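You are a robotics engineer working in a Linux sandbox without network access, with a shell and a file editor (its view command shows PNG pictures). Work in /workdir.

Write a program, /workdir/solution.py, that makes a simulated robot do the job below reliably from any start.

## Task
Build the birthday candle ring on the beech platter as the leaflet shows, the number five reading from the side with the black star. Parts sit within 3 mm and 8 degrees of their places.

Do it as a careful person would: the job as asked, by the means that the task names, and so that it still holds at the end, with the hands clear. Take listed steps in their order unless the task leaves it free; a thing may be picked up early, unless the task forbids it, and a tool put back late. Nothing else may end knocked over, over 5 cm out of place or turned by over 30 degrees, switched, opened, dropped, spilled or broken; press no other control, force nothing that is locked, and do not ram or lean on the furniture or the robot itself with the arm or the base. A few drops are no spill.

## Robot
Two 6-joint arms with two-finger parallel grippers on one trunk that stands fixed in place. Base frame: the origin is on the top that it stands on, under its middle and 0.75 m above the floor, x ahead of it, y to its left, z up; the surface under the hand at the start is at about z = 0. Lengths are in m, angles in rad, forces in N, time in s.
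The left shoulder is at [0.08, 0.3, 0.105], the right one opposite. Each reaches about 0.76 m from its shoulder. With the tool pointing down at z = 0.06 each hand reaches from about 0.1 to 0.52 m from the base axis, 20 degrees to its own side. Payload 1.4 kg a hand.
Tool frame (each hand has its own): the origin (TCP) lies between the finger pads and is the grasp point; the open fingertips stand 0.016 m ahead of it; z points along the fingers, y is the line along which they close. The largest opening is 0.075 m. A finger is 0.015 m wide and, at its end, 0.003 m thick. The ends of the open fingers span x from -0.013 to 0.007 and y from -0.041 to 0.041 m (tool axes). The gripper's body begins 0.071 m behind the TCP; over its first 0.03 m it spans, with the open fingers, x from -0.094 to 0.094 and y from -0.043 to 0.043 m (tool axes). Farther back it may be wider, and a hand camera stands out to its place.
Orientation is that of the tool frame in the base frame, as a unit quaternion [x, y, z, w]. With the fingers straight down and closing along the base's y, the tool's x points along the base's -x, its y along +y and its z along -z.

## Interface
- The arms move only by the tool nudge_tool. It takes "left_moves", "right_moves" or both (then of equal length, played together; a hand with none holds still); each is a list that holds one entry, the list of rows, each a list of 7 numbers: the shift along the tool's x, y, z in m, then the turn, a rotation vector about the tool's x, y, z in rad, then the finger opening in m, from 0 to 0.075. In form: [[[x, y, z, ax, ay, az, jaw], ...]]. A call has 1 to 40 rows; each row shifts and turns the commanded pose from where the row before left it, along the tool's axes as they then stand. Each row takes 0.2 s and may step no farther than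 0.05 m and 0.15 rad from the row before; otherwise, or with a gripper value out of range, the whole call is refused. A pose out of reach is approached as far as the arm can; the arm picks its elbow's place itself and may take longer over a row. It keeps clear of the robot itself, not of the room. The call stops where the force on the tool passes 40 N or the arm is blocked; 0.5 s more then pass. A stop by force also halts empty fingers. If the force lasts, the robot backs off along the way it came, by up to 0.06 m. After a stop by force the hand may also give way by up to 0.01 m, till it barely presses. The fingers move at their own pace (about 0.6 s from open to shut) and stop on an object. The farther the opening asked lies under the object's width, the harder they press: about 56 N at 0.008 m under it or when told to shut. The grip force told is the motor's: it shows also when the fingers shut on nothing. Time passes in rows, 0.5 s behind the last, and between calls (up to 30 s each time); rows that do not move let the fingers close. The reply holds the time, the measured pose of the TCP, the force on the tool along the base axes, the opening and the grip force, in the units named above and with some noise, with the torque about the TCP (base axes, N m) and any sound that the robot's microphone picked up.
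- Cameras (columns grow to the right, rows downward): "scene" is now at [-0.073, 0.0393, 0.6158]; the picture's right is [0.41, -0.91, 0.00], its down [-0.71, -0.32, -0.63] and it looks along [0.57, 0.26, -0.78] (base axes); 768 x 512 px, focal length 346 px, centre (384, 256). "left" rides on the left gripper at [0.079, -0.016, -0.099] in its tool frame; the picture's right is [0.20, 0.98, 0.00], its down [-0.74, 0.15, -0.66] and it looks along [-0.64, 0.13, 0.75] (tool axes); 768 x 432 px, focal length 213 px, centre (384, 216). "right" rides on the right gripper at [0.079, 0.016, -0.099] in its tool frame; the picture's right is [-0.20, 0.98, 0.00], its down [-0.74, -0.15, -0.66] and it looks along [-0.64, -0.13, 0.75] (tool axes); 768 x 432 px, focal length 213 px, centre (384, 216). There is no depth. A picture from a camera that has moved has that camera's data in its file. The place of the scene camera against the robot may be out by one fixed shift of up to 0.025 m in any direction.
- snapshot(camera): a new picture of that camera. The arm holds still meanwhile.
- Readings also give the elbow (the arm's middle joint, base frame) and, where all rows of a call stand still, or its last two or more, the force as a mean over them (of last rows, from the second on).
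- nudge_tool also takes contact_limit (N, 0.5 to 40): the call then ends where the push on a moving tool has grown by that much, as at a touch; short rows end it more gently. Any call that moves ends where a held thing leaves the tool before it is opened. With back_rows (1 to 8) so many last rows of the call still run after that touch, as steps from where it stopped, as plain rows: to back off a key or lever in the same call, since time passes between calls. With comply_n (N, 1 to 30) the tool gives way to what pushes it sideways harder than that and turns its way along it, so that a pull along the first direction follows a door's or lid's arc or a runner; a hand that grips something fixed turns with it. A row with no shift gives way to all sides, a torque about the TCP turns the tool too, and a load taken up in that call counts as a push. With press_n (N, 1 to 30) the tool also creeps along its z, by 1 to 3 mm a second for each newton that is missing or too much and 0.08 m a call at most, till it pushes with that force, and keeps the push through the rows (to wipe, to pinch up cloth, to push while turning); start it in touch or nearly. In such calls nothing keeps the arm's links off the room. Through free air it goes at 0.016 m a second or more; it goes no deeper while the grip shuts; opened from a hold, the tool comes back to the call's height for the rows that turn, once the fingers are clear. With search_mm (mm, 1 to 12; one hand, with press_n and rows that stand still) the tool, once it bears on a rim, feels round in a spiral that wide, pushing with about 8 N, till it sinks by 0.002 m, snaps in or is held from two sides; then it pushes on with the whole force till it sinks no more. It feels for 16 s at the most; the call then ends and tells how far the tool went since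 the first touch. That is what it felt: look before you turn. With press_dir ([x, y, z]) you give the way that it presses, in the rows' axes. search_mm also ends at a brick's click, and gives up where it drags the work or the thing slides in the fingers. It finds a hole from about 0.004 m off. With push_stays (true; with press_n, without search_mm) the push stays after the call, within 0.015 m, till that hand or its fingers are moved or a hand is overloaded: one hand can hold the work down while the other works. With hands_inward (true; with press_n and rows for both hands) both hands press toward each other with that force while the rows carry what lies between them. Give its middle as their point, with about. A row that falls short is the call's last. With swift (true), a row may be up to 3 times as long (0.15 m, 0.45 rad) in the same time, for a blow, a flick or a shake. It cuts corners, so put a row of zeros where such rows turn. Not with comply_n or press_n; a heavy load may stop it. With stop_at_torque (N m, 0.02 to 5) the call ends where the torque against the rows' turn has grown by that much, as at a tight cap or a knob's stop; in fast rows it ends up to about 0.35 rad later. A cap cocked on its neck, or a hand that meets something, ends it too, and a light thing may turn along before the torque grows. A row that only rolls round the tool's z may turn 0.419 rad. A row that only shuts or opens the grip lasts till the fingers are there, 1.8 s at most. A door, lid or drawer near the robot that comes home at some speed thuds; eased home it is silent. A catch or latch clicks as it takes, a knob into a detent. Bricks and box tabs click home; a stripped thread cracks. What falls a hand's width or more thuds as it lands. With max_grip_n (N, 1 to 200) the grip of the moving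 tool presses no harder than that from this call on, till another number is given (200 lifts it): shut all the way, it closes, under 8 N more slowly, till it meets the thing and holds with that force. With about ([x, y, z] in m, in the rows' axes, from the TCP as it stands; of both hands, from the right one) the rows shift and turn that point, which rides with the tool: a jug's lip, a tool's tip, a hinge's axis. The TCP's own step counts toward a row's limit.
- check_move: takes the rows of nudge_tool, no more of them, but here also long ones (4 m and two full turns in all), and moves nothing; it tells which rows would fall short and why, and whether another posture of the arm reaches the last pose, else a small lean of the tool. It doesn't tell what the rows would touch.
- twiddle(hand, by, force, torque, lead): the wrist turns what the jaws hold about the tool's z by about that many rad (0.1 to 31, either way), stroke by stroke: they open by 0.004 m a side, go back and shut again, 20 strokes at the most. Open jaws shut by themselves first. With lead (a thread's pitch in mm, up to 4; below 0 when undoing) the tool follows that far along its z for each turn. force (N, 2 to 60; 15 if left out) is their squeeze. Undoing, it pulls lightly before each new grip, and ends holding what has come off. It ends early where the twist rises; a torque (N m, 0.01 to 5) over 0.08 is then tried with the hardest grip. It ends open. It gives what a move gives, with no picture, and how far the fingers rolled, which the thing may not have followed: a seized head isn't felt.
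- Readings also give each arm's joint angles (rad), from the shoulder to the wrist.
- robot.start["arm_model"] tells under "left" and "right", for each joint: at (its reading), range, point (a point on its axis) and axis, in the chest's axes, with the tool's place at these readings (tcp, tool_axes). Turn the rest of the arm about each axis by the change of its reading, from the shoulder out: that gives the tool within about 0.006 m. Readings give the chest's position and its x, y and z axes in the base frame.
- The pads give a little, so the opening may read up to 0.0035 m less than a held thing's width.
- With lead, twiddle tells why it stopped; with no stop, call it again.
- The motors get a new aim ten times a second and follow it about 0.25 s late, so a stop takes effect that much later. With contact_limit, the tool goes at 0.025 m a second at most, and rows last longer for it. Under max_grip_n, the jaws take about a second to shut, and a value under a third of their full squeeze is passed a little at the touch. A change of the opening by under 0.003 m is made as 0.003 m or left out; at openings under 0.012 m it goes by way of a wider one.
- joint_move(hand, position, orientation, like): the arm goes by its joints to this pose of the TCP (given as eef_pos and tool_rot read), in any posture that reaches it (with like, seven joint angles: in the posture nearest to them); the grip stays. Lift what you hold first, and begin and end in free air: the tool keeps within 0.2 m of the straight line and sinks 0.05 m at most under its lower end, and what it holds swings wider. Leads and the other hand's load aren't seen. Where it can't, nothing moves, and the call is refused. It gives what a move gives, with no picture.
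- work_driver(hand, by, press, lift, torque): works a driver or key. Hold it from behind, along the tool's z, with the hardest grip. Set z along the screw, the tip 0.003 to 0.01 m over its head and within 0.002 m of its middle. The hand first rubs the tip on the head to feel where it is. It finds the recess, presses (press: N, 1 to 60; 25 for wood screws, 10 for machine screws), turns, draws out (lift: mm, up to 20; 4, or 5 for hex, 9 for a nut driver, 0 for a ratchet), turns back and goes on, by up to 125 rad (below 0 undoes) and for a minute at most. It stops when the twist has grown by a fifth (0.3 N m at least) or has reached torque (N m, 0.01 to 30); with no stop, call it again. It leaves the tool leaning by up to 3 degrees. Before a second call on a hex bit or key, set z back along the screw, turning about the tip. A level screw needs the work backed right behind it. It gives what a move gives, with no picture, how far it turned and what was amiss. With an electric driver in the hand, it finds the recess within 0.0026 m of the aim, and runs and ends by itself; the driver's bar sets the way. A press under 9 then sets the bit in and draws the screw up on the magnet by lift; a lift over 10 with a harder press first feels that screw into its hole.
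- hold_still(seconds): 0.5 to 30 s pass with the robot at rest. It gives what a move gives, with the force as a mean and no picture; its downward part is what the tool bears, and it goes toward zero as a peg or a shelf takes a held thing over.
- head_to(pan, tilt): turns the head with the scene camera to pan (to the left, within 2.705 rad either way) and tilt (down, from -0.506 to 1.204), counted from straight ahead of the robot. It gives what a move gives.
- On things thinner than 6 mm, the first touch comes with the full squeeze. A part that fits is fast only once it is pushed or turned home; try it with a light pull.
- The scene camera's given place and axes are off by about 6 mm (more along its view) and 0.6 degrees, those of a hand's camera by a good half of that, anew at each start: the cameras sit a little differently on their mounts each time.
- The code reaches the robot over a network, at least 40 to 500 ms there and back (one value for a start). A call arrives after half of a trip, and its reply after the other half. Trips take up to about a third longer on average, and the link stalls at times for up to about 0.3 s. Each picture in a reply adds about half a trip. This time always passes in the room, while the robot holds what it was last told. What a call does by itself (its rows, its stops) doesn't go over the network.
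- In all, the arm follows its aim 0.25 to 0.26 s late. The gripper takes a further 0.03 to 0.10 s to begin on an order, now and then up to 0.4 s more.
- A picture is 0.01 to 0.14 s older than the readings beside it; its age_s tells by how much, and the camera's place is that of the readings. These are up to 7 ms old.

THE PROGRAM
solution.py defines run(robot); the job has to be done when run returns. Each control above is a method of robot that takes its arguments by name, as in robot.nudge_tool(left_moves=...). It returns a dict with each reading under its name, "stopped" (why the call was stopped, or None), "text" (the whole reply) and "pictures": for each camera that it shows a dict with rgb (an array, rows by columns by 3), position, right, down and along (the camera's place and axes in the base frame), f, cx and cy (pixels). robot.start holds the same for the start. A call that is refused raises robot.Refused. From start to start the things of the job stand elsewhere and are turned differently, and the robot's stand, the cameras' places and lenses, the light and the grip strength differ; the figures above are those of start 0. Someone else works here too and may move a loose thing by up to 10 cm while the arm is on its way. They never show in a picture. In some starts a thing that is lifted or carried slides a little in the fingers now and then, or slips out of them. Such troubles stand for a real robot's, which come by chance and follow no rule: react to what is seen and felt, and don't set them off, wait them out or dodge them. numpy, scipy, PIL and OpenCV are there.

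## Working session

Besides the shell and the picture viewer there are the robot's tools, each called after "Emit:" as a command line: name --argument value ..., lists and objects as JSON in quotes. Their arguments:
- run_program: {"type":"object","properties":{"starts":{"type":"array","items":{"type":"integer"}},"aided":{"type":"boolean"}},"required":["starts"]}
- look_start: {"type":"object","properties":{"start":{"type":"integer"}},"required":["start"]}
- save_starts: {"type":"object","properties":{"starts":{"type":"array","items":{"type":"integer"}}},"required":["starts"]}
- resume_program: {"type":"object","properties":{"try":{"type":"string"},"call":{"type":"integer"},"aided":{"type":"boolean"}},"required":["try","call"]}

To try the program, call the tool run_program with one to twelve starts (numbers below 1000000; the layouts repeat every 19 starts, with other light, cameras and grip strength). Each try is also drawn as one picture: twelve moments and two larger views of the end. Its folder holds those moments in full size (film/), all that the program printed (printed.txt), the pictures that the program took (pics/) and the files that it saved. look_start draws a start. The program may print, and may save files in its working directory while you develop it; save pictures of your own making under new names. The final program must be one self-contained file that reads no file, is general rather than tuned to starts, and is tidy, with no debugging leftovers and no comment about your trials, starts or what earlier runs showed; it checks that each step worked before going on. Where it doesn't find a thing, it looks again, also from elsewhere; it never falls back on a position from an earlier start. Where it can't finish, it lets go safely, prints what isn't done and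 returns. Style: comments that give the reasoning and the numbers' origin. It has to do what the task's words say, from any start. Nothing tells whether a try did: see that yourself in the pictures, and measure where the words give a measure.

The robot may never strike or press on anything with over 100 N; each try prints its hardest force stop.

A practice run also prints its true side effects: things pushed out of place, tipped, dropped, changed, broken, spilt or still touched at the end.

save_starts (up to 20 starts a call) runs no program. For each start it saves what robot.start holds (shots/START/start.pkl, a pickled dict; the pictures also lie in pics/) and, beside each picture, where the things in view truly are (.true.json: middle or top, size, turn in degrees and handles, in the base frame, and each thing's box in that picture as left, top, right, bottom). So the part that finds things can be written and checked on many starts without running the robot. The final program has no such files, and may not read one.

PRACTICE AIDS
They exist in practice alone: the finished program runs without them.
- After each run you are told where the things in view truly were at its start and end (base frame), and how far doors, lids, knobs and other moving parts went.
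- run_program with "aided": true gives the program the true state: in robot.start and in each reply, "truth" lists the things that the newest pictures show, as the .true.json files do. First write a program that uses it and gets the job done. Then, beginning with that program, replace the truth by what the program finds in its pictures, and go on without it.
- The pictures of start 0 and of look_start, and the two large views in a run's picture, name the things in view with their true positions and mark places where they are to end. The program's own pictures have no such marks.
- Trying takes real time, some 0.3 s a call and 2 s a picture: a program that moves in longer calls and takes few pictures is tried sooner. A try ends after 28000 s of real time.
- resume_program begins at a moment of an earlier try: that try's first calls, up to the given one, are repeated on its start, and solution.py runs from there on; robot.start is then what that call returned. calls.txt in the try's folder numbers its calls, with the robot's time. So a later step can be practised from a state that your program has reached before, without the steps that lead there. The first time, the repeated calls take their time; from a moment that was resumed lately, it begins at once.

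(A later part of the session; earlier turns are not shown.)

```bash
cd /workdir; cat src/10_kin.py src/20_shapes.py src/30_models.py
```

```text
import cv2
import numpy as np
from scipy.spatial import ConvexHull
from scipy.spatial.transform import Rotation

MM = 1e-3
DEG = np.pi / 180
UP = np.array([0.0, 0.0, 1.0])
HANDS = ("left", "right")


# ======================================================================================
# Poses: 4x4 matrices, alone or in stacks
# ======================================================================================

def pose(position=(0, 0, 0), rotation=np.eye(3)):
    position, rotation = np.asarray(position, float), np.asarray(rotation, float)
    T = np.zeros(np.broadcast_shapes(position.shape[:-1], rotation.shape[:-2]) + (4, 4))
    T[..., :3, :3], T[..., :3, 3], T[..., 3, 3] = rotation, position, 1
    return T


def turn(axis, angle):
    """Rotation matrices about coordinate axis 0, 1 or 2."""
    angle = np.asarray(angle, float)
    i, j = (axis + 1) % 3, (axis + 2) % 3
    R = np.zeros(angle.shape + (3, 3))
    R[..., axis, axis] = 1
    R[..., i, i] = R[..., j, j] = np.cos(angle)
    R[..., j, i] = np.sin(angle)
    R[..., i, j] = -np.sin(angle)
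    return R


def level(x=0.0, y=0.0, z=0.0, yaw=0.0):
    return pose((x, y, z), turn(2, yaw))


def inv(T):
    Rt = np.swapaxes(T[..., :3, :3], -1, -2)
    return pose(-(Rt @ T[..., :3, 3:])[..., 0], Rt)


def apply(T, points):
    return points @ np.swapaxes(T[..., :3, :3], -1, -2) + (T[:3, 3] if T.ndim == 2 else T[..., None, :3, 3])


def rotvec(R):
    return Rotation.from_matrix(R).as_rotvec()


def tilt_of(T):
    """The angle between a pose's z axis and the vertical."""
    return np.arccos(np.clip(T[..., 2, 2], -1, 1))


def nudged(T, step):
    """T shifted by step[:3] and turned about its own origin by step[3:], in the outer frame's axes."""
    return pose(T[:3, 3] + step[:3], Rotation.from_rotvec(step[3:]).as_matrix() @ T[:3, :3])


def step_to(A, B):
    """The step for which nudged(A, step) is B."""
    return np.r_[B[:3, 3] - A[:3, 3], rotvec(B[:3, :3] @ A[:3, :3].T)]


def shifted(T, shift):
    return pose(T[..., :3, 3] + shift, T[..., :3, :3])


def yaw_of(T):
    return np.arctan2(T[..., 1, 0], T[..., 0, 0])


def wrap(angle):
    return (angle + np.pi) % (2 * np.pi) - np.pi


def unit(v):
    return v / np.maximum(np.linalg.norm(v, axis=-1, keepdims=True), 1e-12)


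def size(v):
    return np.linalg.norm(v, axis=-1)


# ======================================================================================
# The arm's kinematics. All figures are read off robot.start["arm_model"]. The six joints
# are counted so that both arms share one set of formulas: swing, shoulder, elbow, wrist
# pitch, wrist lean (0 = in the arm's plane) and roll.
# ======================================================================================

ARM_BASE = {"left": np.array([0.06, 0.3, 0.105]), "right": np.array([0.06, -0.3, 0.105])}
SHOULDER_OUT, UPPER_ARM, FOREARM, FOREARM_BEND, WRIST = 0.02, 0.264, 0.25224, -0.2402, 0.074
TOOL_FROM_WRIST = np.array([0.044, 0.0, 0.1663])
FINGERS_DOWN = np.diag([-1.0, 1.0, -1.0])
JOINT_MIN = np.array([-2.58, -1.535, 0.035, -1.535, -1.535, -2.059])
JOINT_MAX = np.array([2.58, 2.059, 3.054, 1.535, 1.535, 2.059])


def tool_axes(yaw, pitch=0.0, lean=0.0):
    """Fingers down with the camera looking along yaw; pitch tips the fingers that way, lean to the side."""
    return turn(2, yaw) @ turn(1, -np.asarray(pitch)) @ turn(0, lean) @ FINGERS_DOWN


def arm_frames(hand, q):
    """Frames of the six links, each with its origin on its joint's axis, then the tool's frame."""
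    q = np.moveaxis(np.asarray(q), -1, 0)
    swing = pose(ARM_BASE[hand], turn(2, q[0]))
    upper = swing @ pose((SHOULDER_OUT, 0, 0), turn(1, q[1]))
    fore = upper @ pose((0, 0, UPPER_ARM), turn(1, q[2] + FOREARM_BEND))
    pitch = fore @ pose((0, 0, FOREARM), turn(1, q[3] - FOREARM_BEND - np.pi))
    lean = pitch @ pose((0, 0, -WRIST), turn(0, q[4]))
    roll = lean @ pose((0, 0, 0), turn(2, q[5]))
    return swing, upper, fore, pitch, lean, roll, roll @ pose(FINGERS_DOWN @ TOOL_FROM_WRIST, FINGERS_DOWN)


def tool_pose(hand, q):
    return arm_frames(hand, q)[-1]


def joint_room(q):
    """How far (rad) joint angles stay inside their limits; < 0: out of reach. A nearly straight elbow
    can't follow small moves, so it has to stay bent by 0.25 rad."""
    return np.minimum(np.minimum(q - JOINT_MIN, JOINT_MAX - q).min(-1), q[..., 2] + FOREARM_BEND - 0.25)


def joints_for(hand, T):
    """Elbow-up joint angles for tool poses; with a straight elbow where they are too far away."""
    R = T[..., :3, :3] @ FINGERS_DOWN
    centre = T[..., :3, 3] - T[..., :3, :3] @ TOOL_FROM_WRIST - ARM_BASE[hand]
    swing = np.arctan2(centre[..., 1], centre[..., 0])
    R = turn(2, -swing) @ R
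    lean = -np.arcsin(np.clip(R[..., 1, 2], -1, 1))
    pitch = np.arctan2(R[..., 0, 2], R[..., 2, 2])
    roll = np.arctan2(R[..., 1, 0], R[..., 1, 1])
    out = np.hypot(centre[..., 0], centre[..., 1]) - SHOULDER_OUT + WRIST * np.sin(pitch)
    high = centre[..., 2] + WRIST * np.cos(pitch)
    cos_bend = (out ** 2 + high ** 2 - UPPER_ARM ** 2 - FOREARM ** 2) / (2 * UPPER_ARM * FOREARM)
    bend = np.arccos(np.clip(cos_bend, -1, 1))
    shoulder = np.arctan2(out, high) - np.arctan2(FOREARM * np.sin(bend), UPPER_ARM + FOREARM * np.cos(bend))
    elbow = bend - FOREARM_BEND
    return np.stack([swing, shoulder, elbow, pitch + np.pi - shoulder - elbow, lean, roll], -1)


def read_pose(reply, hand):
    return pose(reply[hand + "_eef_pos"], Rotation.from_quat(reply[hand + "_tool_rot"]).as_matrix())


def rows_along(poses, jaws):
    """The rows of nudge_tool that lead from each pose to the next."""
    rows = []
    for A, B, jaw in zip(poses, poses[1:], np.broadcast_to(jaws, len(poses) - 1)):
        D = inv(A) @ B
        rows.append([float(v) for v in (*D[:3, 3], *rotvec(D[:3, :3]), jaw)])
    return rows


def straight(A, B, max_shift=0.03, max_turn=0.12):
    """Poses on the straight way from A to B, both included."""
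    step = step_to(A, B)
    count = int(max(1, np.ceil(size(step[:3]) / max_shift), np.ceil(size(step[3:]) / max_turn)))
    return [nudged(A, step * k / count) for k in range(count + 1)]


# ======================================================================================
# Shapes. Every solid is a union of prisms (flat outlines pulled along their z). One
# distance map per outline serves for hiding edges, for silhouettes and for clearances.
# ======================================================================================

def circle(radius, x=0.0, y=0.0, start=0.0, end=360.0):
    count = int(max(40, 1.2 * radius) * abs(end - start) / 360) + 1
    a = np.radians(np.linspace(start, end, count, endpoint=abs(end - start) < 360))
    return np.c_[x + radius * np.cos(a), y + radius * np.sin(a)]


def box(x0, x1, y0, y1):
    return np.array([[x0, y0], [x1, y0], [x1, y1], [x0, y1]], float)


def along_loop(loop, spacing):
    """Evenly spaced points round a closed outline, and the number of the side that each lies on."""
    sides = np.roll(loop, -1, 0) - loop
    ends = np.cumsum(size(sides))
    run = np.arange(spacing / 2, ends[-1], spacing)
    k = np.searchsorted(ends, run)
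    return loop[k] + sides[k] + unit(sides[k]) * (run - ends[k])[:, None], k


class Prism:
    """Outline, holes and heights are given in mm. sharp: which edges show in pictures.
    rounded: how far from bottom and top the edges show, where these are rounded off."""

    MARGIN = 0.02

    def __init__(self, outline, z0, z1, paint="wood", holes=(), frame=np.eye(4), sharp="top sides bottom", rounded=(0, 0)):
        self.loops = [self._wound(np.array(outline) * MM, 1)] + [self._wound(np.array(h) * MM, -1) for h in holes]
        self.low = np.r_[self.loops[0].min(0), z0 * MM]
        self.high = np.r_[self.loops[0].max(0), z1 * MM]
        self.paint, self.frame, self.to_local, self.sharp = paint, frame, inv(frame), sharp
        self.rims = (z0 + rounded[0]) * MM, (z1 - rounded[1]) * MM
        self.box = np.sort(apply(frame, np.array([self.low, self.high])), 0)
        self.cell = 0.25 * MM if (self.high - self.low).max() < 0.25 else 0.5 * MM
        self.corner = self.low[:2] - self.MARGIN
        inside = np.zeros(np.ceil((self.high[:2] + self.MARGIN - self.corner) / self.cell).astype(int)[::-1], np.uint8)
        cv2.fillPoly(inside, [np.round((p - self.corner) / self.cell * 16).astype(np.int32) for p in self.loops], 1, shift=4)
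        away, deep = (cv2.distanceTransform(m, cv2.DIST_L2, 5) for m in (1 - inside, inside))
        self.map = (away - deep + inside) * np.float32(self.cell)

    @staticmethod
    def _wound(loop, sense):
        following = np.roll(loop, -1, 0)
        area = (loop[:, 0] * following[:, 1] - loop[:, 1] * following[:, 0]).sum()
        return loop if area * sense > 0 else loop[::-1]

    def outline_distance(self, p):
        cells = (p[..., :2] - self.corner) / self.cell
        clipped = np.clip(cells, 0, np.array(self.map.shape[::-1]) - 1)
        index = (clipped + 0.5).astype(int)
        return self.map[index[..., 1], index[..., 0]] + np.abs(cells - clipped).max(-1) * self.cell

    def distance(self, points):
        p = apply(self.to_local, points)
        a, b = self.outline_distance(p), np.maximum(self.low[2] - p[..., 2], p[..., 2] - self.high[2])
        return np.where((a > 0) & (b > 0), np.hypot(a, b), np.maximum(a, b))

    def blocks(self, eye, points, skin):
        """Which of the lines from the eye to the points run deeper than skin through the prism."""
        eye, ways = apply(self.to_local, eye), apply(self.to_local, points)
        ways -= eye
        ways[np.abs(ways) < 1e-9] = 1e-9
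        low, high = np.r_[self.low[:2], self.rims[0]] + skin, np.r_[self.high[:2], self.rims[1]] - skin
        t0, t1 = (low - eye) / ways, (high - eye) / ways
        enter, leave = np.maximum(np.minimum(t0, t1).max(1), 0), np.minimum(np.maximum(t0, t1).min(1), 1)
        hit = (enter < leave) & (high[2] > low[2])
        if hit.any():
            t = enter[hit, None] + (leave - enter)[hit, None] * np.linspace(0, 1, 14)
            hit[hit] = self.outline_distance(eye + t[..., None] * ways[hit, None]).min(1) < -skin
        return hit

    def skin(self, spacing):
        """Points all over the surface."""
        rims = [along_loop(loop, spacing)[0] for loop in self.loops] + [self.loops[0][::len(self.loops[0]) // 16 + 1]]
        grid = np.mgrid[self.low[0]:self.high[0]:spacing, self.low[1]:self.high[1]:spacing].reshape(2, -1).T
        heights = np.linspace(self.low[2], self.high[2], int((self.high[2] - self.low[2]) / spacing) + 2)
        layers = [(np.vstack(rims), heights), (grid[self.outline_distance(grid) < 0], heights[[0, -1]])]
        return apply(self.frame, np.vstack([np.c_[flat, np.full(len(flat), z)] for flat, zs in layers for z in zs]))

    def edges(self, spacing):
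        """Rows of: point, direction, the normals of the two faces that meet there, 1 if they meet at a corner."""
        rows = []

        def add(points, direction, first, second, corner):
            columns = np.broadcast_arrays(points, direction, first, second)
            rows.append(np.c_[np.hstack(columns), np.full(len(points), corner)])

        z0, z1 = self.rims
        for loop in self.loops:
            along = unit(np.c_[np.roll(loop, -1, 0) - loop, np.zeros(len(loop))])
            outward = np.cross(along, UP)
            flat, k = along_loop(loop, spacing)
            points = np.c_[flat, np.zeros(len(k))]
            if "top" in self.sharp:
                add(points + z1 * UP, along[k], UP, outward[k], 1)
            if "bottom" in self.sharp:
                add(points + z0 * UP, along[k], -UP, outward[k], 1)
            heights = np.arange(z0 + spacing / 2, z1, spacing)[:, None]
            for k, bend in enumerate(np.cross(np.roll(along, 1, 0), along)[:, 2]):
                if "sides" in self.sharp and bend > 0 and len(heights):
                    add(np.r_[loop[k], 0] + heights * UP, UP, outward[k - 1], outward[k], bend > 0.65)
        rows = np.vstack(rows) if rows else np.zeros((0, 13))
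        rows[:, :12] = (rows[:, :12].reshape(-1, 3) @ self.frame[:3, :3].T).reshape(-1, 12)
        rows[:, :3] += self.frame[:3, 3]
        return rows


class Cone(Prism):
    """A candle's tip. Its edges are the cone's; as a solid it counts as a thin core."""

    def __init__(self, radius, z0, z1, paint):
        super().__init__(circle(radius / 4), z0, z1, paint)
        self.foot = np.insert(circle(radius), 2, z0, axis=1) * MM

    def edges(self, spacing):
        ways = self.high * UP - self.foot
        normals = unit(np.cross(ways, np.roll(ways, -1, 0)))
        return np.vstack([np.c_[self.foot + t * ways, unit(ways), np.roll(normals, 1, 0), normals, 0 * ways[:, 0]]
                          for t in np.linspace(0.1, 0.65, 6)])


class Shape:
    def __init__(self, prisms, spacing=1 * MM):
        self.prisms = prisms
        rows = []
        for prism in prisms:
            edges = prism.edges(spacing)
            probe = edges[:, :3] + 0.3 * MM * (edges[:, 6:9] + edges[:, 9:12])
            for other in prisms:  # an edge inside a neighbour, or flush with it, doesn't show
                if other is not prism:
                    keep = other.distance(probe) > 0.38 * MM
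                    edges, probe = edges[keep], probe[keep]
            rows.append(edges)
        rows = np.vstack(rows)
        self.points, self.directions, self.first, self.second = (rows[:, k:k + 3] for k in (0, 3, 6, 9))
        self.corner = rows[:, 12] > 0
        self.low, self.high = np.min([p.box[0] for p in prisms], 0), np.max([p.box[1] for p in prisms], 0)
        self.middle, self.radius = (self.low + self.high) / 2, size(self.high - self.low) / 2

    def distance(self, points, far=1.0):
        """Distances from the surface (negative inside); those over `far` are not worked out."""
        distances = np.full(len(points), far)
        for prism in self.prisms:
            near = ((points > prism.box[0] - far) & (points < prism.box[1] + far)).all(1)
            distances[near] = np.minimum(distances[near], prism.distance(points[near]))
        return distances

    def blocks(self, eye, points, skin=0.35 * MM):
        ways = unit(points - eye)
        near = np.flatnonzero(size(np.cross(self.middle - eye, ways)) < self.radius + abs(skin))
        hidden = np.zeros(len(points), bool)
        for prism in self.prisms:
            if len(near):
                hit = prism.blocks(eye, points[near], skin)
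                hidden[near[hit]] = True
                near = near[~hit]
        return hidden


class Hull:
    """A convex solid through the given corners (mm)."""

    def __init__(self, corners):
        self.planes = np.unique(ConvexHull(np.array(corners) * MM).equations.round(6), axis=0)

    def blocks(self, eye, points, margin):
        outside = self.planes[:, :3] @ eye + self.planes[:, 3] - margin
        rates = (points - eye) @ self.planes[:, :3].T
        crossing = -outside / np.where(np.abs(rates) < 1e-9, 1e-9, rates)
        enter, leave = np.where(rates < 0, crossing, 0).max(1), np.where(rates >= 0, crossing, 1).min(1)
        return enter < np.minimum(leave, 1)


class Body:
    """A shape that stands somewhere."""

    def __init__(self, shape, T):
        self.shape, self.pose = shape, T

    @property
    def middle(self):
        return apply(self.pose, self.shape.middle)

    def distance(self, points, far=1.0):
        return self.shape.distance(apply(inv(self.pose), points), far)

    def blocks(self, eye, points):
        to_local = inv(self.pose)
        return self.shape.blocks(apply(to_local, eye), apply(to_local, points))


# ======================================================================================
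# The kit and its parts. Sizes (mm) were measured by fitting these models to hand-camera
# pictures from many sides. The program works in the kit's frame: origin on the table
# under the platter's middle, x away from the black star, y to the left, z up.
# ======================================================================================

BOARD_TOP, PLATTER_TOP, SLOT_TOP, PEG_TOP, QUARTER_THICK = 11.0, 29.2, 41.1, 34.2, 18.0
RING_RADIUS = 83.0      # pegs below and holes above share this circle, 45 degrees apart
QUARTER_OUT = 76.0      # a quarter's own origin lies this far from its arc's centre, under its centroid
STEM = 10.0             # cups and figures stand on round stems of this length
BORE = 14.0             # how deep a candle goes into its cup


def on_ring(degrees, radius=RING_RADIUS):
    return radius * np.cos(degrees * DEG), radius * np.sin(degrees * DEG)


def slot_frame(x, y, z0, z1, rim):
    return Prism(box(-5 - rim, 5 + rim, -15 - rim, 15 + rim) + (x, y), z0, z1, sharp="top sides",
                 holes=[box(-5.25, 5.25, -15.25, 15.25) + (x, y)])


def rack(outline, top, holes, radius):
    return Prism(outline, BOARD_TOP, top, holes=[circle(radius, *hole) for hole in holes], sharp="top sides")


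CUP_RACK, CANDLE_RACK = [(-110, 102 + 54 * k) for k in range(5)], [(-66, -140 - 44 * k) for k in range(5)]
FIGURE_RACK, FIVE_RACK = [(-132, -170 - 73 * k) for k in range(3)], [(-132, -95)]
BOARD = Body(Shape([
    Prism(box(-159.7, 139.3, -339.5, 339.5), 0, BOARD_TOP, sharp="top"),
    slot_frame(*FIVE_RACK[0], BOARD_TOP, 22.2, 5.7),
    rack(box(-124.7, -95.2, 85.1, 334.7), 21.2, CUP_RACK, 8.3),
    rack(box(-78.7, -53.3, -330.8, -125.2), 27, CANDLE_RACK, 6.7),
    rack(box(-146.7, -117.3, -332.4, -153.3), 21, FIGURE_RACK, 8.4),
], spacing=1.5 * MM), np.eye(4))
STAR = np.array([on_ring(36 * k, 5.4 if k % 2 else 12.8) for k in range(10)]) + (-42, 0)
PLATTER = Shape([
    Prism(circle(110), BOARD_TOP, PLATTER_TOP, sharp="top", rounded=(0, 1.8)),
    Prism(STAR, PLATTER_TOP - 0.4, PLATTER_TOP + 0.4, sharp="top"),
    slot_frame(0, 0, PLATTER_TOP, SLOT_TOP, 6.4),
    *[Prism(circle(7.9, *on_ring(22.5 + 45 * k)), PLATTER_TOP, PEG_TOP, sharp="top") for k in range(8)],
], spacing=1.5 * MM)
KIT = [BOARD, Body(PLATTER, np.eye(4))]   # as it is handed over; the platter lies loose and may shift

# Flat figures are drawn as seen from the front (the star's side): u to the right, v up.
UPRIGHT = pose(rotation=[[0, 0, -1], [-1, 0, 0], [0, 1, 0]])
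ACROSS_FACES, ACROSS_SIDES = turn(2, 90 * DEG), np.eye(3)   # frames whose y is the fingers' closing line
ON_BACK, ON_FRONT, ON_HEAD = turn(1, 90 * DEG), turn(1, -90 * DEG), turn(1, 180 * DEG)


def mirrored(half):
    half = np.array(half, float)
    return np.r_[half, (half * (-1, 1))[half[:, 0] > 0][::-1]]


def flat(outline, thickness, paint="wood"):
    return Prism(outline, -thickness / 2, thickness / 2, paint, frame=UPRIGHT)


class Kind:
    """One kind of part. Its own z points up when it is in place, with the origin in its foot.
    rests: how it can stand or lie on a flat top, the upright way first.
    grips: where the pads may take it: (point in mm, frame whose y they close along, width in mm, cost).
    rack: the holes (mm) that are meant to hold it on the board.
    turns: in how many steps of a full turn about z it looks the same (24 stands for round)."""

    def __init__(self, name, paint, prisms, rests, grips, turns, rack=()):
        self.name, self.paint, self.shape, self.grips, self.turns = name, paint, Shape(prisms), grips, turns
        self.spins = pose(rotation=turn(2, np.arange(turns) * 2 * np.pi / turns))
        self.skin = np.vstack([prism.skin(3 * MM) for prism in prisms])
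        points = np.random.default_rng(0).uniform(self.shape.low, self.shape.high, (4000, 3))
        depth = np.min([prism.distance(points) for prism in prisms if prism.paint == paint], 0)
        self.core = points[depth < -1.5 * MM][:80]   # well inside the painted volume
        self.rests = [self.resting(R) for R in rests]
        self.leanings = [self.resting(turn(1, a * DEG)) for a in range(15, 180 if turns > 1 else 360, 15)]
        self.seats = [level(x * MM, y * MM, BOARD_TOP * MM) for x, y in rack]

    def alike(self, T, like):
        """Of the poses in which the part looks as it does at T, the one that is nearest to `like`."""
        R = T[:3, :3].T @ like[:3, :3]
        angle, step = np.arctan2(R[1, 0] - R[0, 1], R[0, 0] + R[1, 1]), 2 * np.pi / self.turns
        return T @ level(yaw=angle if self.turns > 2 else step * round(angle / step))

    def resting(self, R):
        """The pose with this attitude that has the middle over the origin and the lowest point at z = 0."""
        return pose((*-(R @ self.shape.middle)[:2], -(self.skin @ R[2]).min()), R)


def quarter(paint):
    arcs = np.r_[circle(100, -QUARTER_OUT, 0, -44.4, 44.4), circle(66.1, -QUARTER_OUT, 0, 44.4, -44.4)]
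    holes = [circle(8.15, *np.subtract(on_ring(a), (QUARTER_OUT, 0))) for a in (-22.5, 22.5)]
    grips = [((*np.subtract(on_ring(a, 83), (QUARTER_OUT, 0)), 10), turn(2, (90 + a) * DEG), 34, abs(a) / 20)
             for a in (0, -12, 12)]
    return Kind(paint + " quarter", paint, [Prism(arcs, 0, QUARTER_THICK, paint, holes, rounded=(0.9, 0))], [np.eye(3)], grips, 1)


def stem(paint):
    return Prism(circle(7.8), 0, STEM, paint, rounded=(1.2, 0))


def figure(name, paint, outline, thickness, widest):
    prisms = [flat(outline, thickness, paint), Prism(circle(11), STEM, 14, rounded=(0.8, 0)), stem("wood")]
    grips = [((0, 0, 27), ACROSS_FACES, thickness, 0), ((0, 0, 36), ACROSS_FACES, thickness, 0.3),
             ((0, 0, widest[0]), ACROSS_SIDES, widest[1], 3)]
    return Kind(name, paint, prisms, [np.eye(3), turn(1, 97 * DEG)], grips, 2, FIGURE_RACK)   # the collar props it


PETALS = np.array([(13.1 + 6.6 * abs(np.cos(3 * a))) * np.array([np.sin(a), np.cos(a)]) + (0, 30.5)
                   for a in np.arange(-160, 161, 5) * DEG])
DIGIT = np.r_[[(-14.6, 44.5), (-14.6, 77.9), (15.8, 77.9), (15.8, 68.4), (-5.4, 68.4)],
              circle(18.8, -0.9, 37.2, 103, -154), circle(9.1, -0.9, 37.2, -154, 125)]

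RED, YELLOW, BLUE, GREEN = QUARTERS = [quarter(paint) for paint in ("red", "yellow", "blue", "green")]
HEART = figure("heart", "pink", mirrored([(2, 14), (11.2, 23.8), (17, 29.5), (19.5, 34.8), (20.1, 37.5), (18.7, 42.1),
                                          (14.9, 45.7), (11.1, 46.9), (6.8, 46.7), (3.2, 44.4), (0, 39.8)]), 12, (37, 40))
TREE = figure("tree", "teal", mirrored([(18.5, 14.7), (6.7, 27.5), (13.5, 27.5), (3.9, 39.5), (8.5, 39.5), (0, 52.2)]),
              11.7, (16, 37))
FLOWER = figure("flower", "orange", np.r_[PETALS, [(5, 14), (-5, 14)]], 11.5, (40, 35))
FIVE = Kind("five", "purple",
            [flat(DIGIT, 11.7, "purple"), flat(box(-19, 19, 13.7, 19.9), 13.7), flat(box(-14.5, 14.5, 0, 13.7), 9)],
            [np.eye(3), ON_BACK, ON_FRONT],
            [((0, 0, 48), ACROSS_FACES, 11.7, 0), ((0, 0, 54), ACROSS_FACES, 11.7, 0.3),
             ((0, -0.6, 73), ACROSS_SIDES, 30.4, 3), ((0, 0, 18), ACROSS_SIDES, 38, 3.5)], 1, FIVE_RACK)
CUP = Kind("cup", "brass", [Prism(circle(12), STEM, 26.2, "brass", [circle(6.1)], rounded=(0.7, 0)), stem("brass")],
           [np.eye(3), ON_BACK, ON_HEAD], [((0, 0, 19.5), ACROSS_SIDES, 24, 0)], 24, CUP_RACK)
CANDLE = Kind("candle", "wax", [Prism(circle(6.1), 0, 65.8, "wax", sharp="sides bottom"), Cone(6.1, 65.8, 75, "wax")],
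              [np.eye(3), ON_BACK], [((0, 0, 38), ACROSS_SIDES, 12, 0), ((0, 0, 54), ACROSS_SIDES, 12, 0.4)], 24,
              CANDLE_RACK)


class Part(Body):
    def __init__(self, kind, T):
        super().__init__(kind.shape, T)
        self.kind, self.place = kind, None   # place: the Place that it has been put in


class Place:
    """Where a part is to go: at `seat` on the thing in the place `on`, or in the kit's frame.
    depth: how far (mm) the part sinks from the first touch of the rims until it is home."""

    def __init__(self, name, kind, seat, depth, on=None):
        self.name, self.kind, self.seat, self.depth, self.on, self.part = name, kind, seat, depth * MM, on, None

    @property
    def pose(self):
        return self.on.part.pose @ self.seat if self.on else self.seat

    @property
    def is_open(self):
        return self.part is None and self.on.part is not None

    def takes(self, T):
        """Whether a part at T is in this place: within two thirds of the 3 mm and 8 degrees allowed."""
        miss = step_to(T, self.kind.alike(self.pose, T))
        return size(miss[:3]) < 2 * MM and size(miss[3:]) < 5.3 * DEG


def leaflet_steps(platter):
    """The places in the order of the leaflet's steps 2 to 7; step 1 is the bare platter. Angles count
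    to the left from the side opposite the star."""
    base = Place("platter", None, np.eye(4), 0)
    base.part = platter
    ring = {a: Place(kind.name, kind, level(*np.multiply(on_ring(a, QUARTER_OUT), MM), PLATTER_TOP * MM, a * DEG),
                     PEG_TOP - PLATTER_TOP, base) for kind, a in ((RED, 45), (YELLOW, -45), (BLUE, 135), (GREEN, -135))}

    def hole(kind, a):
        middle = min(ring, key=lambda b: abs(a - b))
        x, y = on_ring(a - middle)
        seat = level(*np.array([x - QUARTER_OUT, y, QUARTER_THICK - STEM]) * MM, -middle * DEG)   # parallel to the five
        return Place(f"{kind.name} at {a} degrees", kind, seat, STEM, ring[middle])

    five = Place("five", FIVE, level(z=PLATTER_TOP * MM), SLOT_TOP - PLATTER_TOP, base)
    cups = [hole(CUP, a) for a in (22.5, -22.5, 67.5, -67.5, -157.5)]
    figures = [hole(FLOWER, 157.5), hole(TREE, -112.5), hole(HEART, 112.5)]
    candles = [Place("candle in the " + cup.name, CANDLE, level(z=(26 - BORE) * MM), BORE, cup) for cup in cups]
    return [*ring.values(), five, *cups, *figures, *candles]


# ======================================================================================
# The hand and the arm as solids, measured from the cameras' pictures of each other.
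# ======================================================================================

OPEN = 0.075
MOUNT = {"left": pose(np.array([79.06, -16.47, -100.0]) * MM, Rotation.from_rotvec([-0.5997, -0.4871, 1.3038]).as_matrix()),
         "right": pose(np.array([79.12, 16.33, -98.6]) * MM, Rotation.from_rotvec([-0.5142, -0.6323, 1.6894]).as_matrix())}

# A finger is a wedge with a flat front. Sections across it (tool axes, mm): z, x of its back, thickness.
FINGER_FRONT = 6.7
FINGER = np.array([(15.9, -4.7, 2.55), (0, -18.5, 5.3), (-11, -28.5, 7.3), (-38, -53.3, 18.6), (-45, -70, 24),
                   (-52, -90, 28), (-72, -97, 28)])
FINGER_HULLS = [Hull([(x, w, z) for z, back, thick in FINGER[k:k + 2] for x in (FINGER_FRONT, back) for w in (0, thick)])
                for k in range(len(FINGER) - 1)]
PALM_HULL = Hull([(x, y, z) for x in (-97, 13) for y in (-47, 47) for z in (-57, -190)])


def finger_balls():
    """Rows of x, y, z, radius on the finger at +y, less than a candle's width apart. The radius is the
    room that the finger needs: 2 mm at the tip, more higher up, where a lean of the hand tells more."""
    balls = []
    for z in (15.9, 11, 5, -2, -10, -19, -28, -38, -46, -54, -66):
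        back, thick = (np.interp(-z, -FINGER[:, 0], FINGER[:, k]) for k in (1, 2))
        balls += [(x, w, z, 2 + 0.06 * (15.9 - z)) for w in np.linspace(0, thick, 2 + (thick > 15))
                  for x in np.linspace(back, FINGER_FRONT, int((FINGER_FRONT - back) / (9 - z / 5)) + 2)]
    return np.array(balls) * MM


FINGER_BALLS = finger_balls()
PALM_BALLS = np.array([(x, y, -80, 28) for x in (-77, -44, -11) for y in (-26, 0, 26)]          # rails
                      + [(-44, 0, z, 38) for z in (-115, -145, -175)]                           # motors
                      + [(x, 0, -114, 18) for x in (10, 35, 60)]) * MM                          # camera stalk


def ball_row(start, end, radius):
    centres = np.linspace(start, end, int(size(np.subtract(end, start)) / 35) + 2)
    return np.c_[centres, np.full(len(centres), radius)] * MM


# Balls in the frames of arm_frames: column, upper arm, forearm and wrist.
LINK_BALLS = [ball_row((0, 0, -85), (0, 0, -50), 38),
              np.r_[ball_row((0, 0, 0), (0, 0, 25), 44), ball_row((0, 0, 70), (0, 0, 220), 32)],
              np.r_[ball_row((0, 0, 0), (-60, 0, 10), 48), ball_row((-47, 0, 60), (-9, 0, 215), 35)],
              np.r_[ball_row((0, 0, 0), (0, 0, -25), 42), ball_row((55, 0, -74), (0, 0, -74), 42)]]
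POLE = Shape([Prism(circle(65, -10, 0), 0, 700)], spacing=0.02)   # the head's, in the base frame


def hand_balls(hand, jaw):
    """Rows of x, y, z, radius in the tool's frame."""
    finger = FINGER_BALLS + (0, jaw / 2, 0, 0)
    camera = np.r_[MOUNT[hand][:3, 3] + (0.01, 0, -0.011), 0.025]
    return np.vstack([finger, finger * (1, -1, 1, 1), PALM_BALLS, camera])


def moved_balls(T, balls):
    centres = apply(T, balls[:, :3])
    return np.concatenate([centres, np.broadcast_to(balls[:, 3:], centres.shape[:-1] + (1,))], -1)


def pair_clearance(a, b):
    """The least gap between two sets of balls; the first may be a stack of sets."""
    squares = (a[..., :3] ** 2).sum(-1)[..., None] + (b[..., :3] ** 2).sum(-1)[..., None, :]
    squares = squares - 2 * a[..., :3] @ np.swapaxes(b[..., :3], -1, -2)
    return (np.sqrt(np.maximum(squares, 0)) - a[..., 3:] - b[..., None, :, 3]).min((-1, -2))
```

```bash
cd /workdir; cat src/40_vision.py src/45_finding.py
```

```text
# ======================================================================================
# Pictures. Poses are measured by sliding a model's edges onto the picture's edges. That
# is good to a fraction of a pixel, and a pixel is 0.6 mm at the fingertips.
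# ======================================================================================

def camera_of(picture):
    u, _, v = np.linalg.svd(np.array([picture["right"], picture["down"], picture["along"]]).T)
    return pose(picture["position"], u @ v)


class View:
    """A picture, its camera's pose and what the robot hides in it: the arms' balls and, for a
    hand's camera, that hand (mount: the camera in the tool's frame, gap: between its fingers)."""

    def __init__(self, picture, camera, balls=np.zeros((0, 4)), mount=None, gap=OPEN):
        self.rgb, self.f, self.centre = picture["rgb"], picture["f"], np.array([picture["cx"], picture["cy"]]) - 0.5
        self.camera, self.balls, self.mount, self.gap = camera, balls, mount, gap
        smooth = cv2.GaussianBlur(self.rgb.astype(np.float32), (0, 0), 0.6)
        grey = smooth.mean(2, keepdims=True)
        self.image = grey + np.float32(1.8) * (smooth - grey)   # colour counts for more than shading
        # The lens's blur, from how much steeper the strongest edges are than after a blur of 2 pixels;
        # 1 is the usual lens, for which they are 2.8 times as steep.
        steep, soft = (np.hypot(*np.gradient(g)) for g in (grey[..., 0], cv2.GaussianBlur(grey, (0, 0), 1.9)))
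        ratio = np.median((cv2.dilate(steep, np.ones((3, 3))) / (soft + 1e-3))[soft >= np.percentile(soft, 98)])
        self.blur = float(np.sqrt((2.8 ** 2 - 1) / (np.clip(ratio, 1.8, 3.2) ** 2 - 1)))

    @property
    def eye(self):
        return self.camera[:3, 3]

    def project(self, points):
        local = (points - self.eye) @ self.camera[:3, :3]
        return self.centre + self.f * local[..., :2] / np.maximum(local[..., 2:], 1e-4)

    def rays(self, pixels):
        flat = (pixels - self.centre) / self.f
        return np.concatenate([flat, np.ones_like(flat[..., :1])], -1) @ self.camera[:3, :3].T

    def inside(self, pixels):
        return ((pixels > 3) & (pixels < np.array(self.rgb.shape[1::-1]) - 4)).all(-1)

    def shows(self, points, bodies=()):
        """Which points are in the picture, and hidden neither by the robot nor by one of the bodies."""
        shown = self.inside(self.project(points))
        ways, centres = points[shown] - self.eye, self.balls[:, :3] - self.eye
        along = np.clip(unit(ways) @ centres.T, 0, size(ways)[:, None])
        nearest = (centres ** 2).sum(1) - 2 * along * (unit(ways) @ centres.T) + along ** 2
        shown[shown] = (nearest > self.balls[:, 3] ** 2).all(1)
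        if self.mount is not None:
            eye, local = self.mount[:3, 3], apply(self.mount @ inv(self.camera), points[shown])
            hidden = PALM_HULL.blocks(eye, local, 0)
            for side in (1, -1):
                flip, out = np.array([1, side, 1]), np.array([0, self.gap / 2, 0])
                for hull in FINGER_HULLS:
                    hidden |= hull.blocks(eye * flip - out, local * flip - out, 1.2 * MM)
            shown[shown] = ~hidden
        for body in bodies:
            if shown.any():
                shown[shown] = ~body.blocks(self.eye, points[shown])
        return shown

    def edges_of(self, body, others, spacing=2):
        """Points, `spacing` pixels apart, and directions of the body's edges that can be seen."""
        shape = body.shape
        towards = apply(inv(body.pose), self.eye) - shape.points
        first, second = (towards * shape.first).sum(1) > 0, (towards * shape.second).sum(1) > 0
        k = np.flatnonzero((first != second) | (first & second & shape.corner))
        points = apply(body.pose, shape.points[k])
        cells = (np.clip(self.project(points), -9, 999) // spacing).astype(int)
        _, single = np.unique(cells @ (1, 1024), return_index=True)
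        single = single[self.shows(points[single], [body, *(b for b in others if b is not body)])]
        return points[single], shape.directions[k[single]] @ body.pose[:3, :3].T

    def sample(self, image, pixels):
        columns, rows = np.moveaxis(pixels.astype(np.float32), -1, 0)
        return cv2.remap(image, columns, rows, cv2.INTER_LINEAR, borderMode=cv2.BORDER_REPLICATE)

    def match(self, points, directions, reach):
        """For each model edge: how many pixels aside the picture's likeliest edge lies (within about
        `reach`), how clear it is (0 to 1), and the pixels that the model's edge moves for each metre."""
        pixels = self.project(points)
        along = unit(self.project(points + 1e-4 * directions) - pixels)
        across = along[:, ::-1] * (1, -1)
        steps = np.arange(-np.ceil(2 * reach) - 1, np.ceil(2 * reach) + 1.1, 0.5)
        lines = pixels[:, None] + steps[:, None] * across[:, None]
        profile = sum(self.sample(self.image, lines + k * along[:, None]) for k in (-1, 0, 1)) / 3
        slope = size(profile[:, 2:] - profile[:, :-2])
        peaks = (slope[:, 1:-1] >= slope[:, :-2]) & (slope[:, 1:-1] > slope[:, 2:])
        merit = peaks * np.sqrt(slope[:, 1:-1]) * np.exp(-0.5 * (steps[2:-2] / reach) ** 2)
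        row, k = np.arange(len(points)), merit.argmax(1) + 1
        before, top, after = slope[row, k - 1], slope[row, k], slope[row, k + 1]
        offsets = steps[k + 1] + np.clip(0.25 * (before - after) / np.minimum(before - 2 * top + after, -1e-6), -0.3, 0.3)
        # Grain and noise give slopes of up to 4 % of the brightness a pixel, clear edges 19 % and more.
        clear = np.clip((self.blur * top / (profile[row, k + 1].mean(1) + 25) - 0.04) / 0.15, 0, 1) * peaks.any(1)
        local = (points - self.eye) @ self.camera[:3, :3]
        rates = np.c_[across, -(across * local[:, :2]).sum(1) / local[:, 2]] * self.f / local[:, 2:]
        return offsets, clear, rates @ self.camera[:3, :3].T


class Fit:
    """Moves a rigid set of edges from `start` until they lie on the pictures' edges.
    sights: (view, points, directions), as the edges stand at `start`.
    guess, trust: the pose expected and its inverse covariance (for steps as in `nudged`).
    reaches: the search widths in pixels, one for each round.
    Gives pose, support (the share of the edges that found a clear match), count and information."""

    def __init__(self, sights, start, guess, trust, reaches):
        sights = [sight for sight in sights if len(sight[1])]
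        self.pose, self.support, self.information = start, 0.0, np.zeros((6, 6))
        self.count = sum(len(points) for _, points, _ in sights)
        for reach in reaches if sights else ():
            moved, rows = self.pose @ inv(start), []
            for view, points, directions in sights:
                points = apply(moved, points)
                offsets, clear, rates = view.match(points, directions @ moved[:3, :3].T, reach)
                rows.append(np.c_[rates, np.cross(points - self.pose[:3, 3], rates), offsets, clear])
            rows = np.vstack(rows)
            J, offsets, clear = rows[:, :6], rows[:, 6], rows[:, 7]
            pull, weights = trust @ step_to(self.pose, guess), clear
            for _ in range(5):   # matches that disagree with the rest lose their weight
                self.information = (J.T * weights) @ J * (2 / reach) ** 2
                step = np.linalg.solve(self.information + trust, J.T @ (weights * offsets) * (2 / reach) ** 2 + pull)
                misses = offsets - J @ step
                weights = clear / (1 + (misses / (0.4 * reach)) ** 2) ** 2
            self.pose = nudged(self.pose, step)
            self.support = np.mean(clear * np.exp(-0.5 * (misses / 0.6) ** 2))


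def trust_of(shift, turning):
    """Inverse covariance from standard deviations: mm along and degrees about the three axes."""
    return np.diag(np.r_[np.broadcast_to(shift, 3) * MM, np.broadcast_to(turning, 3) * DEG] ** -2.0)


COARSE, FINE = (10, 8, 6, 4, 3), (2.5, 2, 1.5, 1.5)


def landmarks(platter):
    """Two sets of pairs of points: inside and outside the board's rim; beside and on the star and the slot."""
    loop = BOARD.shape.prisms[0].loops[0]
    rim, side = along_loop(loop, 0.025)
    inward = unit(np.roll(loop, -1, 0) - loop)[side, ::-1] * (-1, 1)
    across = [(np.c_[rim + d * inward, np.full(len(rim), BOARD_TOP * MM)], np.c_[rim - d * inward, np.zeros(len(rim))])
              for d in (2 * MM, 7 * MM, 18 * MM)]
    dark = np.repeat([(*STAR.mean(0), PLATTER_TOP), (0, 0, SLOT_TOP)], 6, axis=0)
    beside = dark + np.array([(*on_ring(a, 20), 0) for a in range(0, 720, 60)])
    return np.concatenate(across, 1), apply(platter.pose, np.array([beside, dark]) * MM)


def likely_cameras(view, platter, covariance, rng):
    """Poses, best first, under which the board's rim parts yellowish wood from grey and star and slot fall
    on black. That works from 40 pixels off, where the edges alone would lock onto the wrong neighbours."""
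    rgb = np.log(cv2.GaussianBlur(view.rgb.astype(np.float32), (0, 0), 1.5) + 20)
    cues = [rgb[..., 1] - rgb[..., 2], rgb.mean(2) / 2]
    steps, root = np.zeros((1, 6)), np.linalg.cholesky(covariance)
    for spread in (1.5, 0.7, 0.5, 0.3, 0.2, 0.1):   # each round scatters about the best of the round before
        steps = steps[rng.integers(0, min(len(steps), 40), 800)] + spread * rng.normal(size=(800, 6))
        moves = steps @ root.T
        cameras = pose(view.eye + moves[:, :3], Rotation.from_rotvec(moves[:, 3:]).as_matrix() @ view.camera[:3, :3])
        merit = -0.25 * (steps ** 2).sum(1)
        for cue, pairs in zip(cues, landmarks(platter)):
            local = np.array([apply(inv(cameras), points) for points in pairs])
            pixels = view.centre + view.f * local[..., :2] / np.maximum(local[..., 2:], 1e-4)
            contrast = np.clip(view.sample(cue, pixels[0]) - view.sample(cue, pixels[1]), -0.3, 0.3)
            merit += (contrast * view.inside(pixels).all(0)).sum(1)
        order = np.argsort(-merit)
        steps = steps[order]
    return cameras[order]


def locate_camera(view, bodies, covariance, good_enough, held=None):
    """Corrects the view's camera by the edges of the bodies (board, platter, parts); covariance is that of its
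    present pose. Starts afresh from other likely poses until the support is good enough. Returns the best Fit."""
    guess, trust, rng = view.camera, np.linalg.inv(covariance), np.random.default_rng(0)
    standing = [body for body in bodies if body is not held]

    def fitted(camera, reaches, spacing):
        view.camera = camera
        edges = [np.vstack(column) for column in zip(*(view.edges_of(body, bodies, spacing) for body in standing))]
        # Fit moves the edges, so the camera's prior and result are turned round.
        fit = Fit([(view, *edges)], camera, camera @ inv(guess) @ camera, trust, reaches)
        fit.pose, view.camera = camera @ inv(fit.pose) @ camera, guess
        return fit

    best = fitted(guess, COARSE[2:] + FINE[1:3], 5)
    for _ in range(3):
        if best.support < good_enough:
            starts = likely_cameras(view, bodies[1], covariance, rng)[:40:10]
            fits = [fitted(start, COARSE[2:] + FINE[1:3], 5) for start in starts]
            best = max(best, *fits, key=lambda fit: fit.support)
    best = fitted(best.pose, FINE, 3)
    view.camera = best.pose
    return best


def finger_edges(mount, gap):
    """Points and directions, in the tool's frame, of the fingers' outlines as their camera sees them."""
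    points, directions = [], []
    for side in (1, -1):
        lines = [[(FINGER_FRONT, thick, z) for z, _, thick in FINGER[[0, 2, 3]]]]
        if gap / 2 - side * mount[1, 3] > 0.006:   # the camera looks onto this finger's pad
            lines.append([(FINGER_FRONT, 0, 15.9), (-4.7, 0, 15.9), (-18.5, 0, 0), (-36.8, 1.35, -20), (-53.3, 2.5, -38)])
        for line in lines:
            line = (np.array(line) * MM + (0, gap / 2, 0)) * (1, side, 1)
            for a, b in zip(line, line[1:]):
                points.append(a + np.linspace(0.12, 0.88, 8)[:, None] * (b - a))
                directions.append(np.tile(unit(b - a), (8, 1)))
    return np.vstack(points), np.vstack(directions)


# ======================================================================================
# Finding parts. Several pictures vote on where in space each paint is; the poses that fill
# those places best are then fitted by their edges, and the edges decide.
# ======================================================================================

# Colours are taken as log(red/green) and log(green/blue), which light and shade leave alone. A camera's
# cast is taken out by the board, which lies at BOARD_COLOUR from grey. Paints: hue and its spread
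# (degrees) and distance from grey, as measured in the hand cameras' pictures.
BOARD_COLOUR = np.array([0.17, 0.32])
PAINTS = {"red": (-4, 7, 1.2), "orange": (41, 5, 0.95), "brass": (71, 5, 0.86), "wax": (71.5, 3, 0.37),
          "yellow": (81, 4, 1.25), "green": (148, 9, 0.88), "teal": (177, 9, 0.85), "blue": (214, 9, 0.82),
          "purple": (297, 9, 0.78), "pink": (328, 8, 1.02)}
BOARD_POINTS = np.mgrid[-0.15:0.135:0.01, -0.33:0.335:0.01, 0.011:0.012].reshape(3, -1).T


class Colours:
    """How much each pixel of a located view looks like each paint, from 0 to 1."""

    def __init__(self, view, bodies, cast):
        logs = np.log(cv2.GaussianBlur(view.rgb.astype(np.float32), (0, 0), 0.7) + 8)
        chroma = logs[..., :2] - logs[..., 1:]
        board = view.project(BOARD_POINTS[view.shows(BOARD_POINTS, bodies)])
        self.cast = np.median(view.sample(chroma, board[None])[0], 0) - BOARD_COLOUR if len(board) > 150 else cast
        self.strength, self.hue = cv2.cartToPolar(*(chroma[..., k] - np.float32(self.cast[k]) for k in (0, 1)))

    def __getitem__(self, paint):
        hue, spread, strength = PAINTS[paint]
        off = (wrap(self.hue - hue * DEG) / (spread * DEG)) ** 2 + ((self.strength / strength - 1) / 0.22) ** 2
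        return np.minimum(1.5 * np.exp(-0.5 * off), 1)


def sharpness(view, points):
    """1 where a pixel covers 1.2 mm or less, falling off with the pixel's area."""
    return np.minimum(1.2 * MM * view.f / size(points - view.eye), 1) ** 2


def presence(part, view, bodies):
    """How much of the part is in sight (weighed by sharpness), and how much of that shows its paint."""
    points = apply(part.pose, part.kind.core)
    points = points[view.shows(points, [body for body in bodies if body is not part])]
    if not len(points):
        return 0.0, 0.0
    paint = view.sample(view.colours[part.kind.paint], view.project(points)[None]).mean()
    return len(points) / len(part.kind.core) * sharpness(view, part.middle), paint


def fit_part(part, views, bodies, trust, reaches, guess=None):
    sights = [(view, *view.edges_of(part, bodies)) for view in views]
    centre = pose(part.shape.middle)   # turning about the middle keeps shift and turn apart
    fit = Fit(sights, part.pose @ centre, (part.pose if guess is None else guess) @ centre, trust, reaches)
    fit.pose, fit.askew = fit.pose @ inv(centre), False
    return fit


def height_map(points, bodies, margin):
    """The height of the top that lies under each point, at least `margin` inside that top's outline."""
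    heights = np.zeros(len(points))
    for body in bodies:
        for prism in body.shape.prisms:
            inside = prism.outline_distance(apply(inv(body.pose), points)) < -margin
            heights = np.maximum(heights, inside * (body.pose[2, 3] + prism.box[1, 2]))
    return heights


def floors_among(bodies):
    return [body for body in bodies if not isinstance(body, Part) or body.kind in QUARTERS and body.place]


LYING_FLAT = trust_of((2, 2, 0.2), (0.2, 0.2, 4))
SEATED = trust_of((0.7, 0.7, 0.2), (0.7, 0.7, 4))   # a part has some play in its hole


def drop(kind, T, bodies):
    """How far a part would sink straight down; a stem finds its hole from some millimetres off."""
    for seat in kind.seats:
        if tilt_of(T) < 10 * DEG and size((T - seat)[:2, 3]) < 4 * MM:
            return T[2, 3] - seat[2, 3]
    skin = apply(T, kind.skin)
    return (skin[:, 2] - height_map(skin, floors_among(bodies), 2 * MM)).min()


def at_rest(part, bodies):
    """The pose nearest to the part's in which it rests flat on whatever is under it."""
    kind = part.kind
    T, rest = max(((T, rest) for T in part.pose @ kind.spins for rest in kind.rests), key=lambda p: p[0][2, :3] @ p[1][2, :3])
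    R = T[:3, :3] @ rest[:3, :3].T
    T = level(*part.middle[:2], 0, np.arctan2(R[1, 0] - R[0, 1], R[0, 0] + R[1, 1])) @ rest
    return shifted(T, -drop(kind, T, bodies) * UP)


def refit(part, views, bodies, reaches):
    """Fits a loose part near its present pose. It is taken to rest flat, unless it fits clearly better
    askew and then touches the ground."""
    others = [body for body in bodies if body is not part]
    part.pose = fit_part(part, views, bodies, trust_of((5, 5, 2), (3, 3, 10)), reaches).pose
    askew = fit_part(part, views, bodies, trust_of((3, 3, 2), (4, 4, 5)), FINE)
    fit = askew
    for _ in range(2):   # the first round may shift it over a hole or an edge
        fit = fit_part(Part(part.kind, at_rest(Part(part.kind, fit.pose), bodies)), views, others, LYING_FLAT, FINE[1:])
    if askew.support > fit.support + 0.07 and abs(tilt_of(askew.pose) - tilt_of(fit.pose)) > 2.5 * DEG \
            and abs(drop(part.kind, askew.pose, bodies)) < 4 * MM:
        fit = askew
    part.pose, fit.askew = part.kind.alike(fit.pose, part.pose), fit is askew
    return fit


def is_free(kind, poses, bodies):
    """Which of the poses don't run into another part."""
    points = apply(poses, kind.core[::4])
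    free = np.ones(len(poses), bool)
    for body in bodies:
        if isinstance(body, Part):
            near = size(points[:, 0] - body.middle) < body.shape.radius + 2 * kind.shape.radius
            inside = body.distance(points[near].reshape(-1, 3), 0.005).reshape(-1, points.shape[1]) < 0
            free[near] &= inside.mean(1) < 0.12
    return free


class Votes:
    """The share of the pictures that show each paint at each voxel over and around the board."""

    STEP, CORNER = 0.005, np.array([-0.32, -0.43, 0.0025])
    VOXELS = (np.stack(np.mgrid[:106, :172, :20], -1) * STEP + CORNER).astype(np.float32)

    def __init__(self, paints):
        self.views, self.seen = [], np.zeros(self.VOXELS.shape[:3], np.float32)
        self.sums = {paint: self.seen.copy() for paint in paints}

    def add(self, view):
        height, width = view.rgb.shape[:2]
        rays = view.rays(np.stack(np.meshgrid(np.arange(2, width, 4), np.arange(2, height, 4)), -1).reshape(-1, 2))
        ground = view.eye + rays * (view.eye[2] - 0.03) / np.maximum(-rays[:, 2:], 0.05)
        free = cv2.resize(view.shows(ground).reshape(height // 4, -1).astype(np.float32), (width, height))
        voxels = self.VOXELS.reshape(len(self.VOXELS), -1, 3)
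        pixels = view.project(voxels).astype(np.float32)
        weights = (view.sample(free, pixels) * sharpness(view, voxels)).reshape(self.seen.shape)
        self.seen += weights
        for paint, total in self.sums.items():
            total += weights * view.sample(view.colours[paint], pixels).reshape(self.seen.shape)
        self.views.append(view)

    def share(self, paint, points):
        index = np.clip(((points - self.CORNER) / self.STEP + 0.5).astype(int), 0, np.array(self.seen.shape) - 1)
        index = tuple(np.moveaxis(index, -1, 0))
        return self.sums[paint][index] / (self.seen[index] + 0.05)

    def guesses(self, kind, rests, spots):
        """Poses at the spots, in every turn of the rests, with the share of their volume that has the kind's paint."""
        poses = []
        for rest in rests:
            yaws = np.arange(0, 360 / (kind.turns if abs(rest[2, 2]) > 0.99 else 1), 15) * DEG
            turned = (pose(spots[:, None], turn(2, yaws)) @ rest).reshape(-1, 4, 4)
            poses.append(turned[self.share(kind.paint, apply(turned, kind.core[::8])).mean(1) > 0.25])
        poses = np.concatenate(poses)
        return poses[np.argsort(-self.share(kind.paint, apply(poses, kind.core)).mean(1))]

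    def find(self, kind, count, bodies, seats):
        """Up to `count` parts of the kind that aren't among the bodies yet. The seats are tried first,
        as wax and brass stand out little from wood."""
        found = []
        for seat in seats:
            part, others = Part(kind, seat), bodies + found
            fit = fit_part(part, self.best_views(part, others), others, SEATED, (3,) + FINE)
            found += self.accepted(kind, [fit], others, 0.35 if kind.turns > 2 else 0.55)
        marked = (self.sums[kind.paint] > 0.5 * (self.seen + 0.05)).any(2).astype(np.uint8)
        spots = self.VOXELS[cv2.dilate(marked, np.ones((3, 3), np.uint8)) > 0, 0] * (1, 1, 0)
        spots = np.unique(np.vstack([spots + height_map(spots, floors_among(bodies), margin)[:, None] * UP
                                     for margin in (-0.004, 0.004)]), axis=0)
        poses = self.guesses(kind, kind.rests, spots) if len(found) < count else []
        for _ in range(count + 6):
            if len(found) < count and len(poses):
                poses = poses[is_free(kind, poses, bodies + found)]
            if len(found) >= count or not len(poses):
                break
            middles = apply(poses, kind.shape.middle[None])[:, 0]
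            here = size(middles - middles[0]) < 0.8 * kind.shape.radius
            fits = self.fits(kind, poses[here], bodies + found)
            if kind not in QUARTERS and 0.25 < max(fit.support for fit in fits) < 0.6:   # it may lean on something
                near = spots[size((spots - middles[0])[:, :2]) < kind.shape.radius]
                fits += self.fits(kind, self.guesses(kind, kind.leanings, near), bodies + found)
            found += self.accepted(kind, fits, bodies + found, 0.45)
            poses = poses[~here]
        return found[:count]

    def best_views(self, part, bodies):
        return sorted(self.views, key=lambda view: -presence(part, view, bodies)[0])[:4]

    def fits(self, kind, poses, bodies):
        """Edge fits from the first poses of several attitudes."""
        fits, views = [], len(poses) and self.best_views(Part(kind, poses[0]), bodies)
        while len(poses) and len(fits) < 10 and not (fits and fits[-1].support > 0.75 and kind is not CUP):
            fits.append(refit(Part(kind, poses[0]), views, bodies, (6, 5, 4, 3, 2.5)))
            alike = np.einsum("nij,sij->ns", poses[:, :3, :3], (poses[0] @ kind.spins)[:, :3, :3]).max(1)
            poses = poses[alike < 1 + 2 * np.cos((10 if len(fits) < 3 else 35) * DEG)]
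        return fits

    def accepted(self, kind, fits, bodies, least_support):
        """The part of the best fit, in a list, if edges and paint both bear it out."""
        fit = max(fits, key=lambda fit: (fit.support - 0.08 * fit.askew) * fit.count ** 0.3)
        part = Part(kind, fit.pose)
        sight, paint = np.array([presence(part, view, bodies) for view in self.best_views(part, bodies)]).T
        part.fit, part.paint = fit, sight @ paint / max(sight.sum(), 1e-6)
        painted = sight @ paint / (sight.sum() + 0.1)   # wax takes on its neighbours' colours, so edges may make up for it
        sure = fit.support > least_support + 0.08 * fit.askew and painted > (0.35 if fit.support < 0.68 else 0.1)
        return [part] if sure and is_free(kind, part.pose[None], bodies)[0] else []


# The leaflet leans back by 30 degrees. Its origin is the middle of its foot; u runs to the right, v up the sheet (mm).
LEANING = pose(rotation=turn(1, 30 * DEG))
LEAFLET = Shape([Prism(box(-210, 210, 0, 308), -60, 0, frame=UPRIGHT)], spacing=0.02)
PICTURES = [(u, v) for u in (-135, 0, 135) for v in (50, 135, 223)]


def find_leaflet(views):
    """The leaflet behind the board, by its nine coloured pictures on white paper; None if they don't match."""
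    rings = [np.vstack([circle(1)[::4] * radius + middle for middle in PICTURES]) for radius in (28, 41)]
    points = [apply(LEANING @ UPRIGHT, np.insert(ring, 2, 0, axis=1) * MM) for ring in rings]
    cues = [cv2.GaussianBlur(np.minimum(view.colours.strength, 0.3), (0, 0), 1) / 0.3 for view in views]
    best = level(0.2, -0.05)
    for step, counts in ((8 * MM, (8, 18, 5)), (1.5 * MM, (6, 5, 6))):
        grid = np.stack(np.meshgrid(*(np.arange(-n, n + 1) for n in counts)), -1).reshape(-1, 3) * step
        poses, middles, total, seen = best @ pose(grid * (1, 1, 0), turn(2, grid[:, 2] / 0.16)), apply(best, points[0]), 0, 1
        for view, cue in zip(views, cues):
            weights = view.shows(middles) * sharpness(view, middles)
            inner, outer = (view.sample(cue, view.project(apply(poses, ring))) for ring in points)
            total, seen = total + (inner - outer) @ weights, seen + weights.sum()
        best = poses[total.argmax()]
    return Body(LEAFLET, best @ LEANING) if total.max() > 0.33 * seen else None
```

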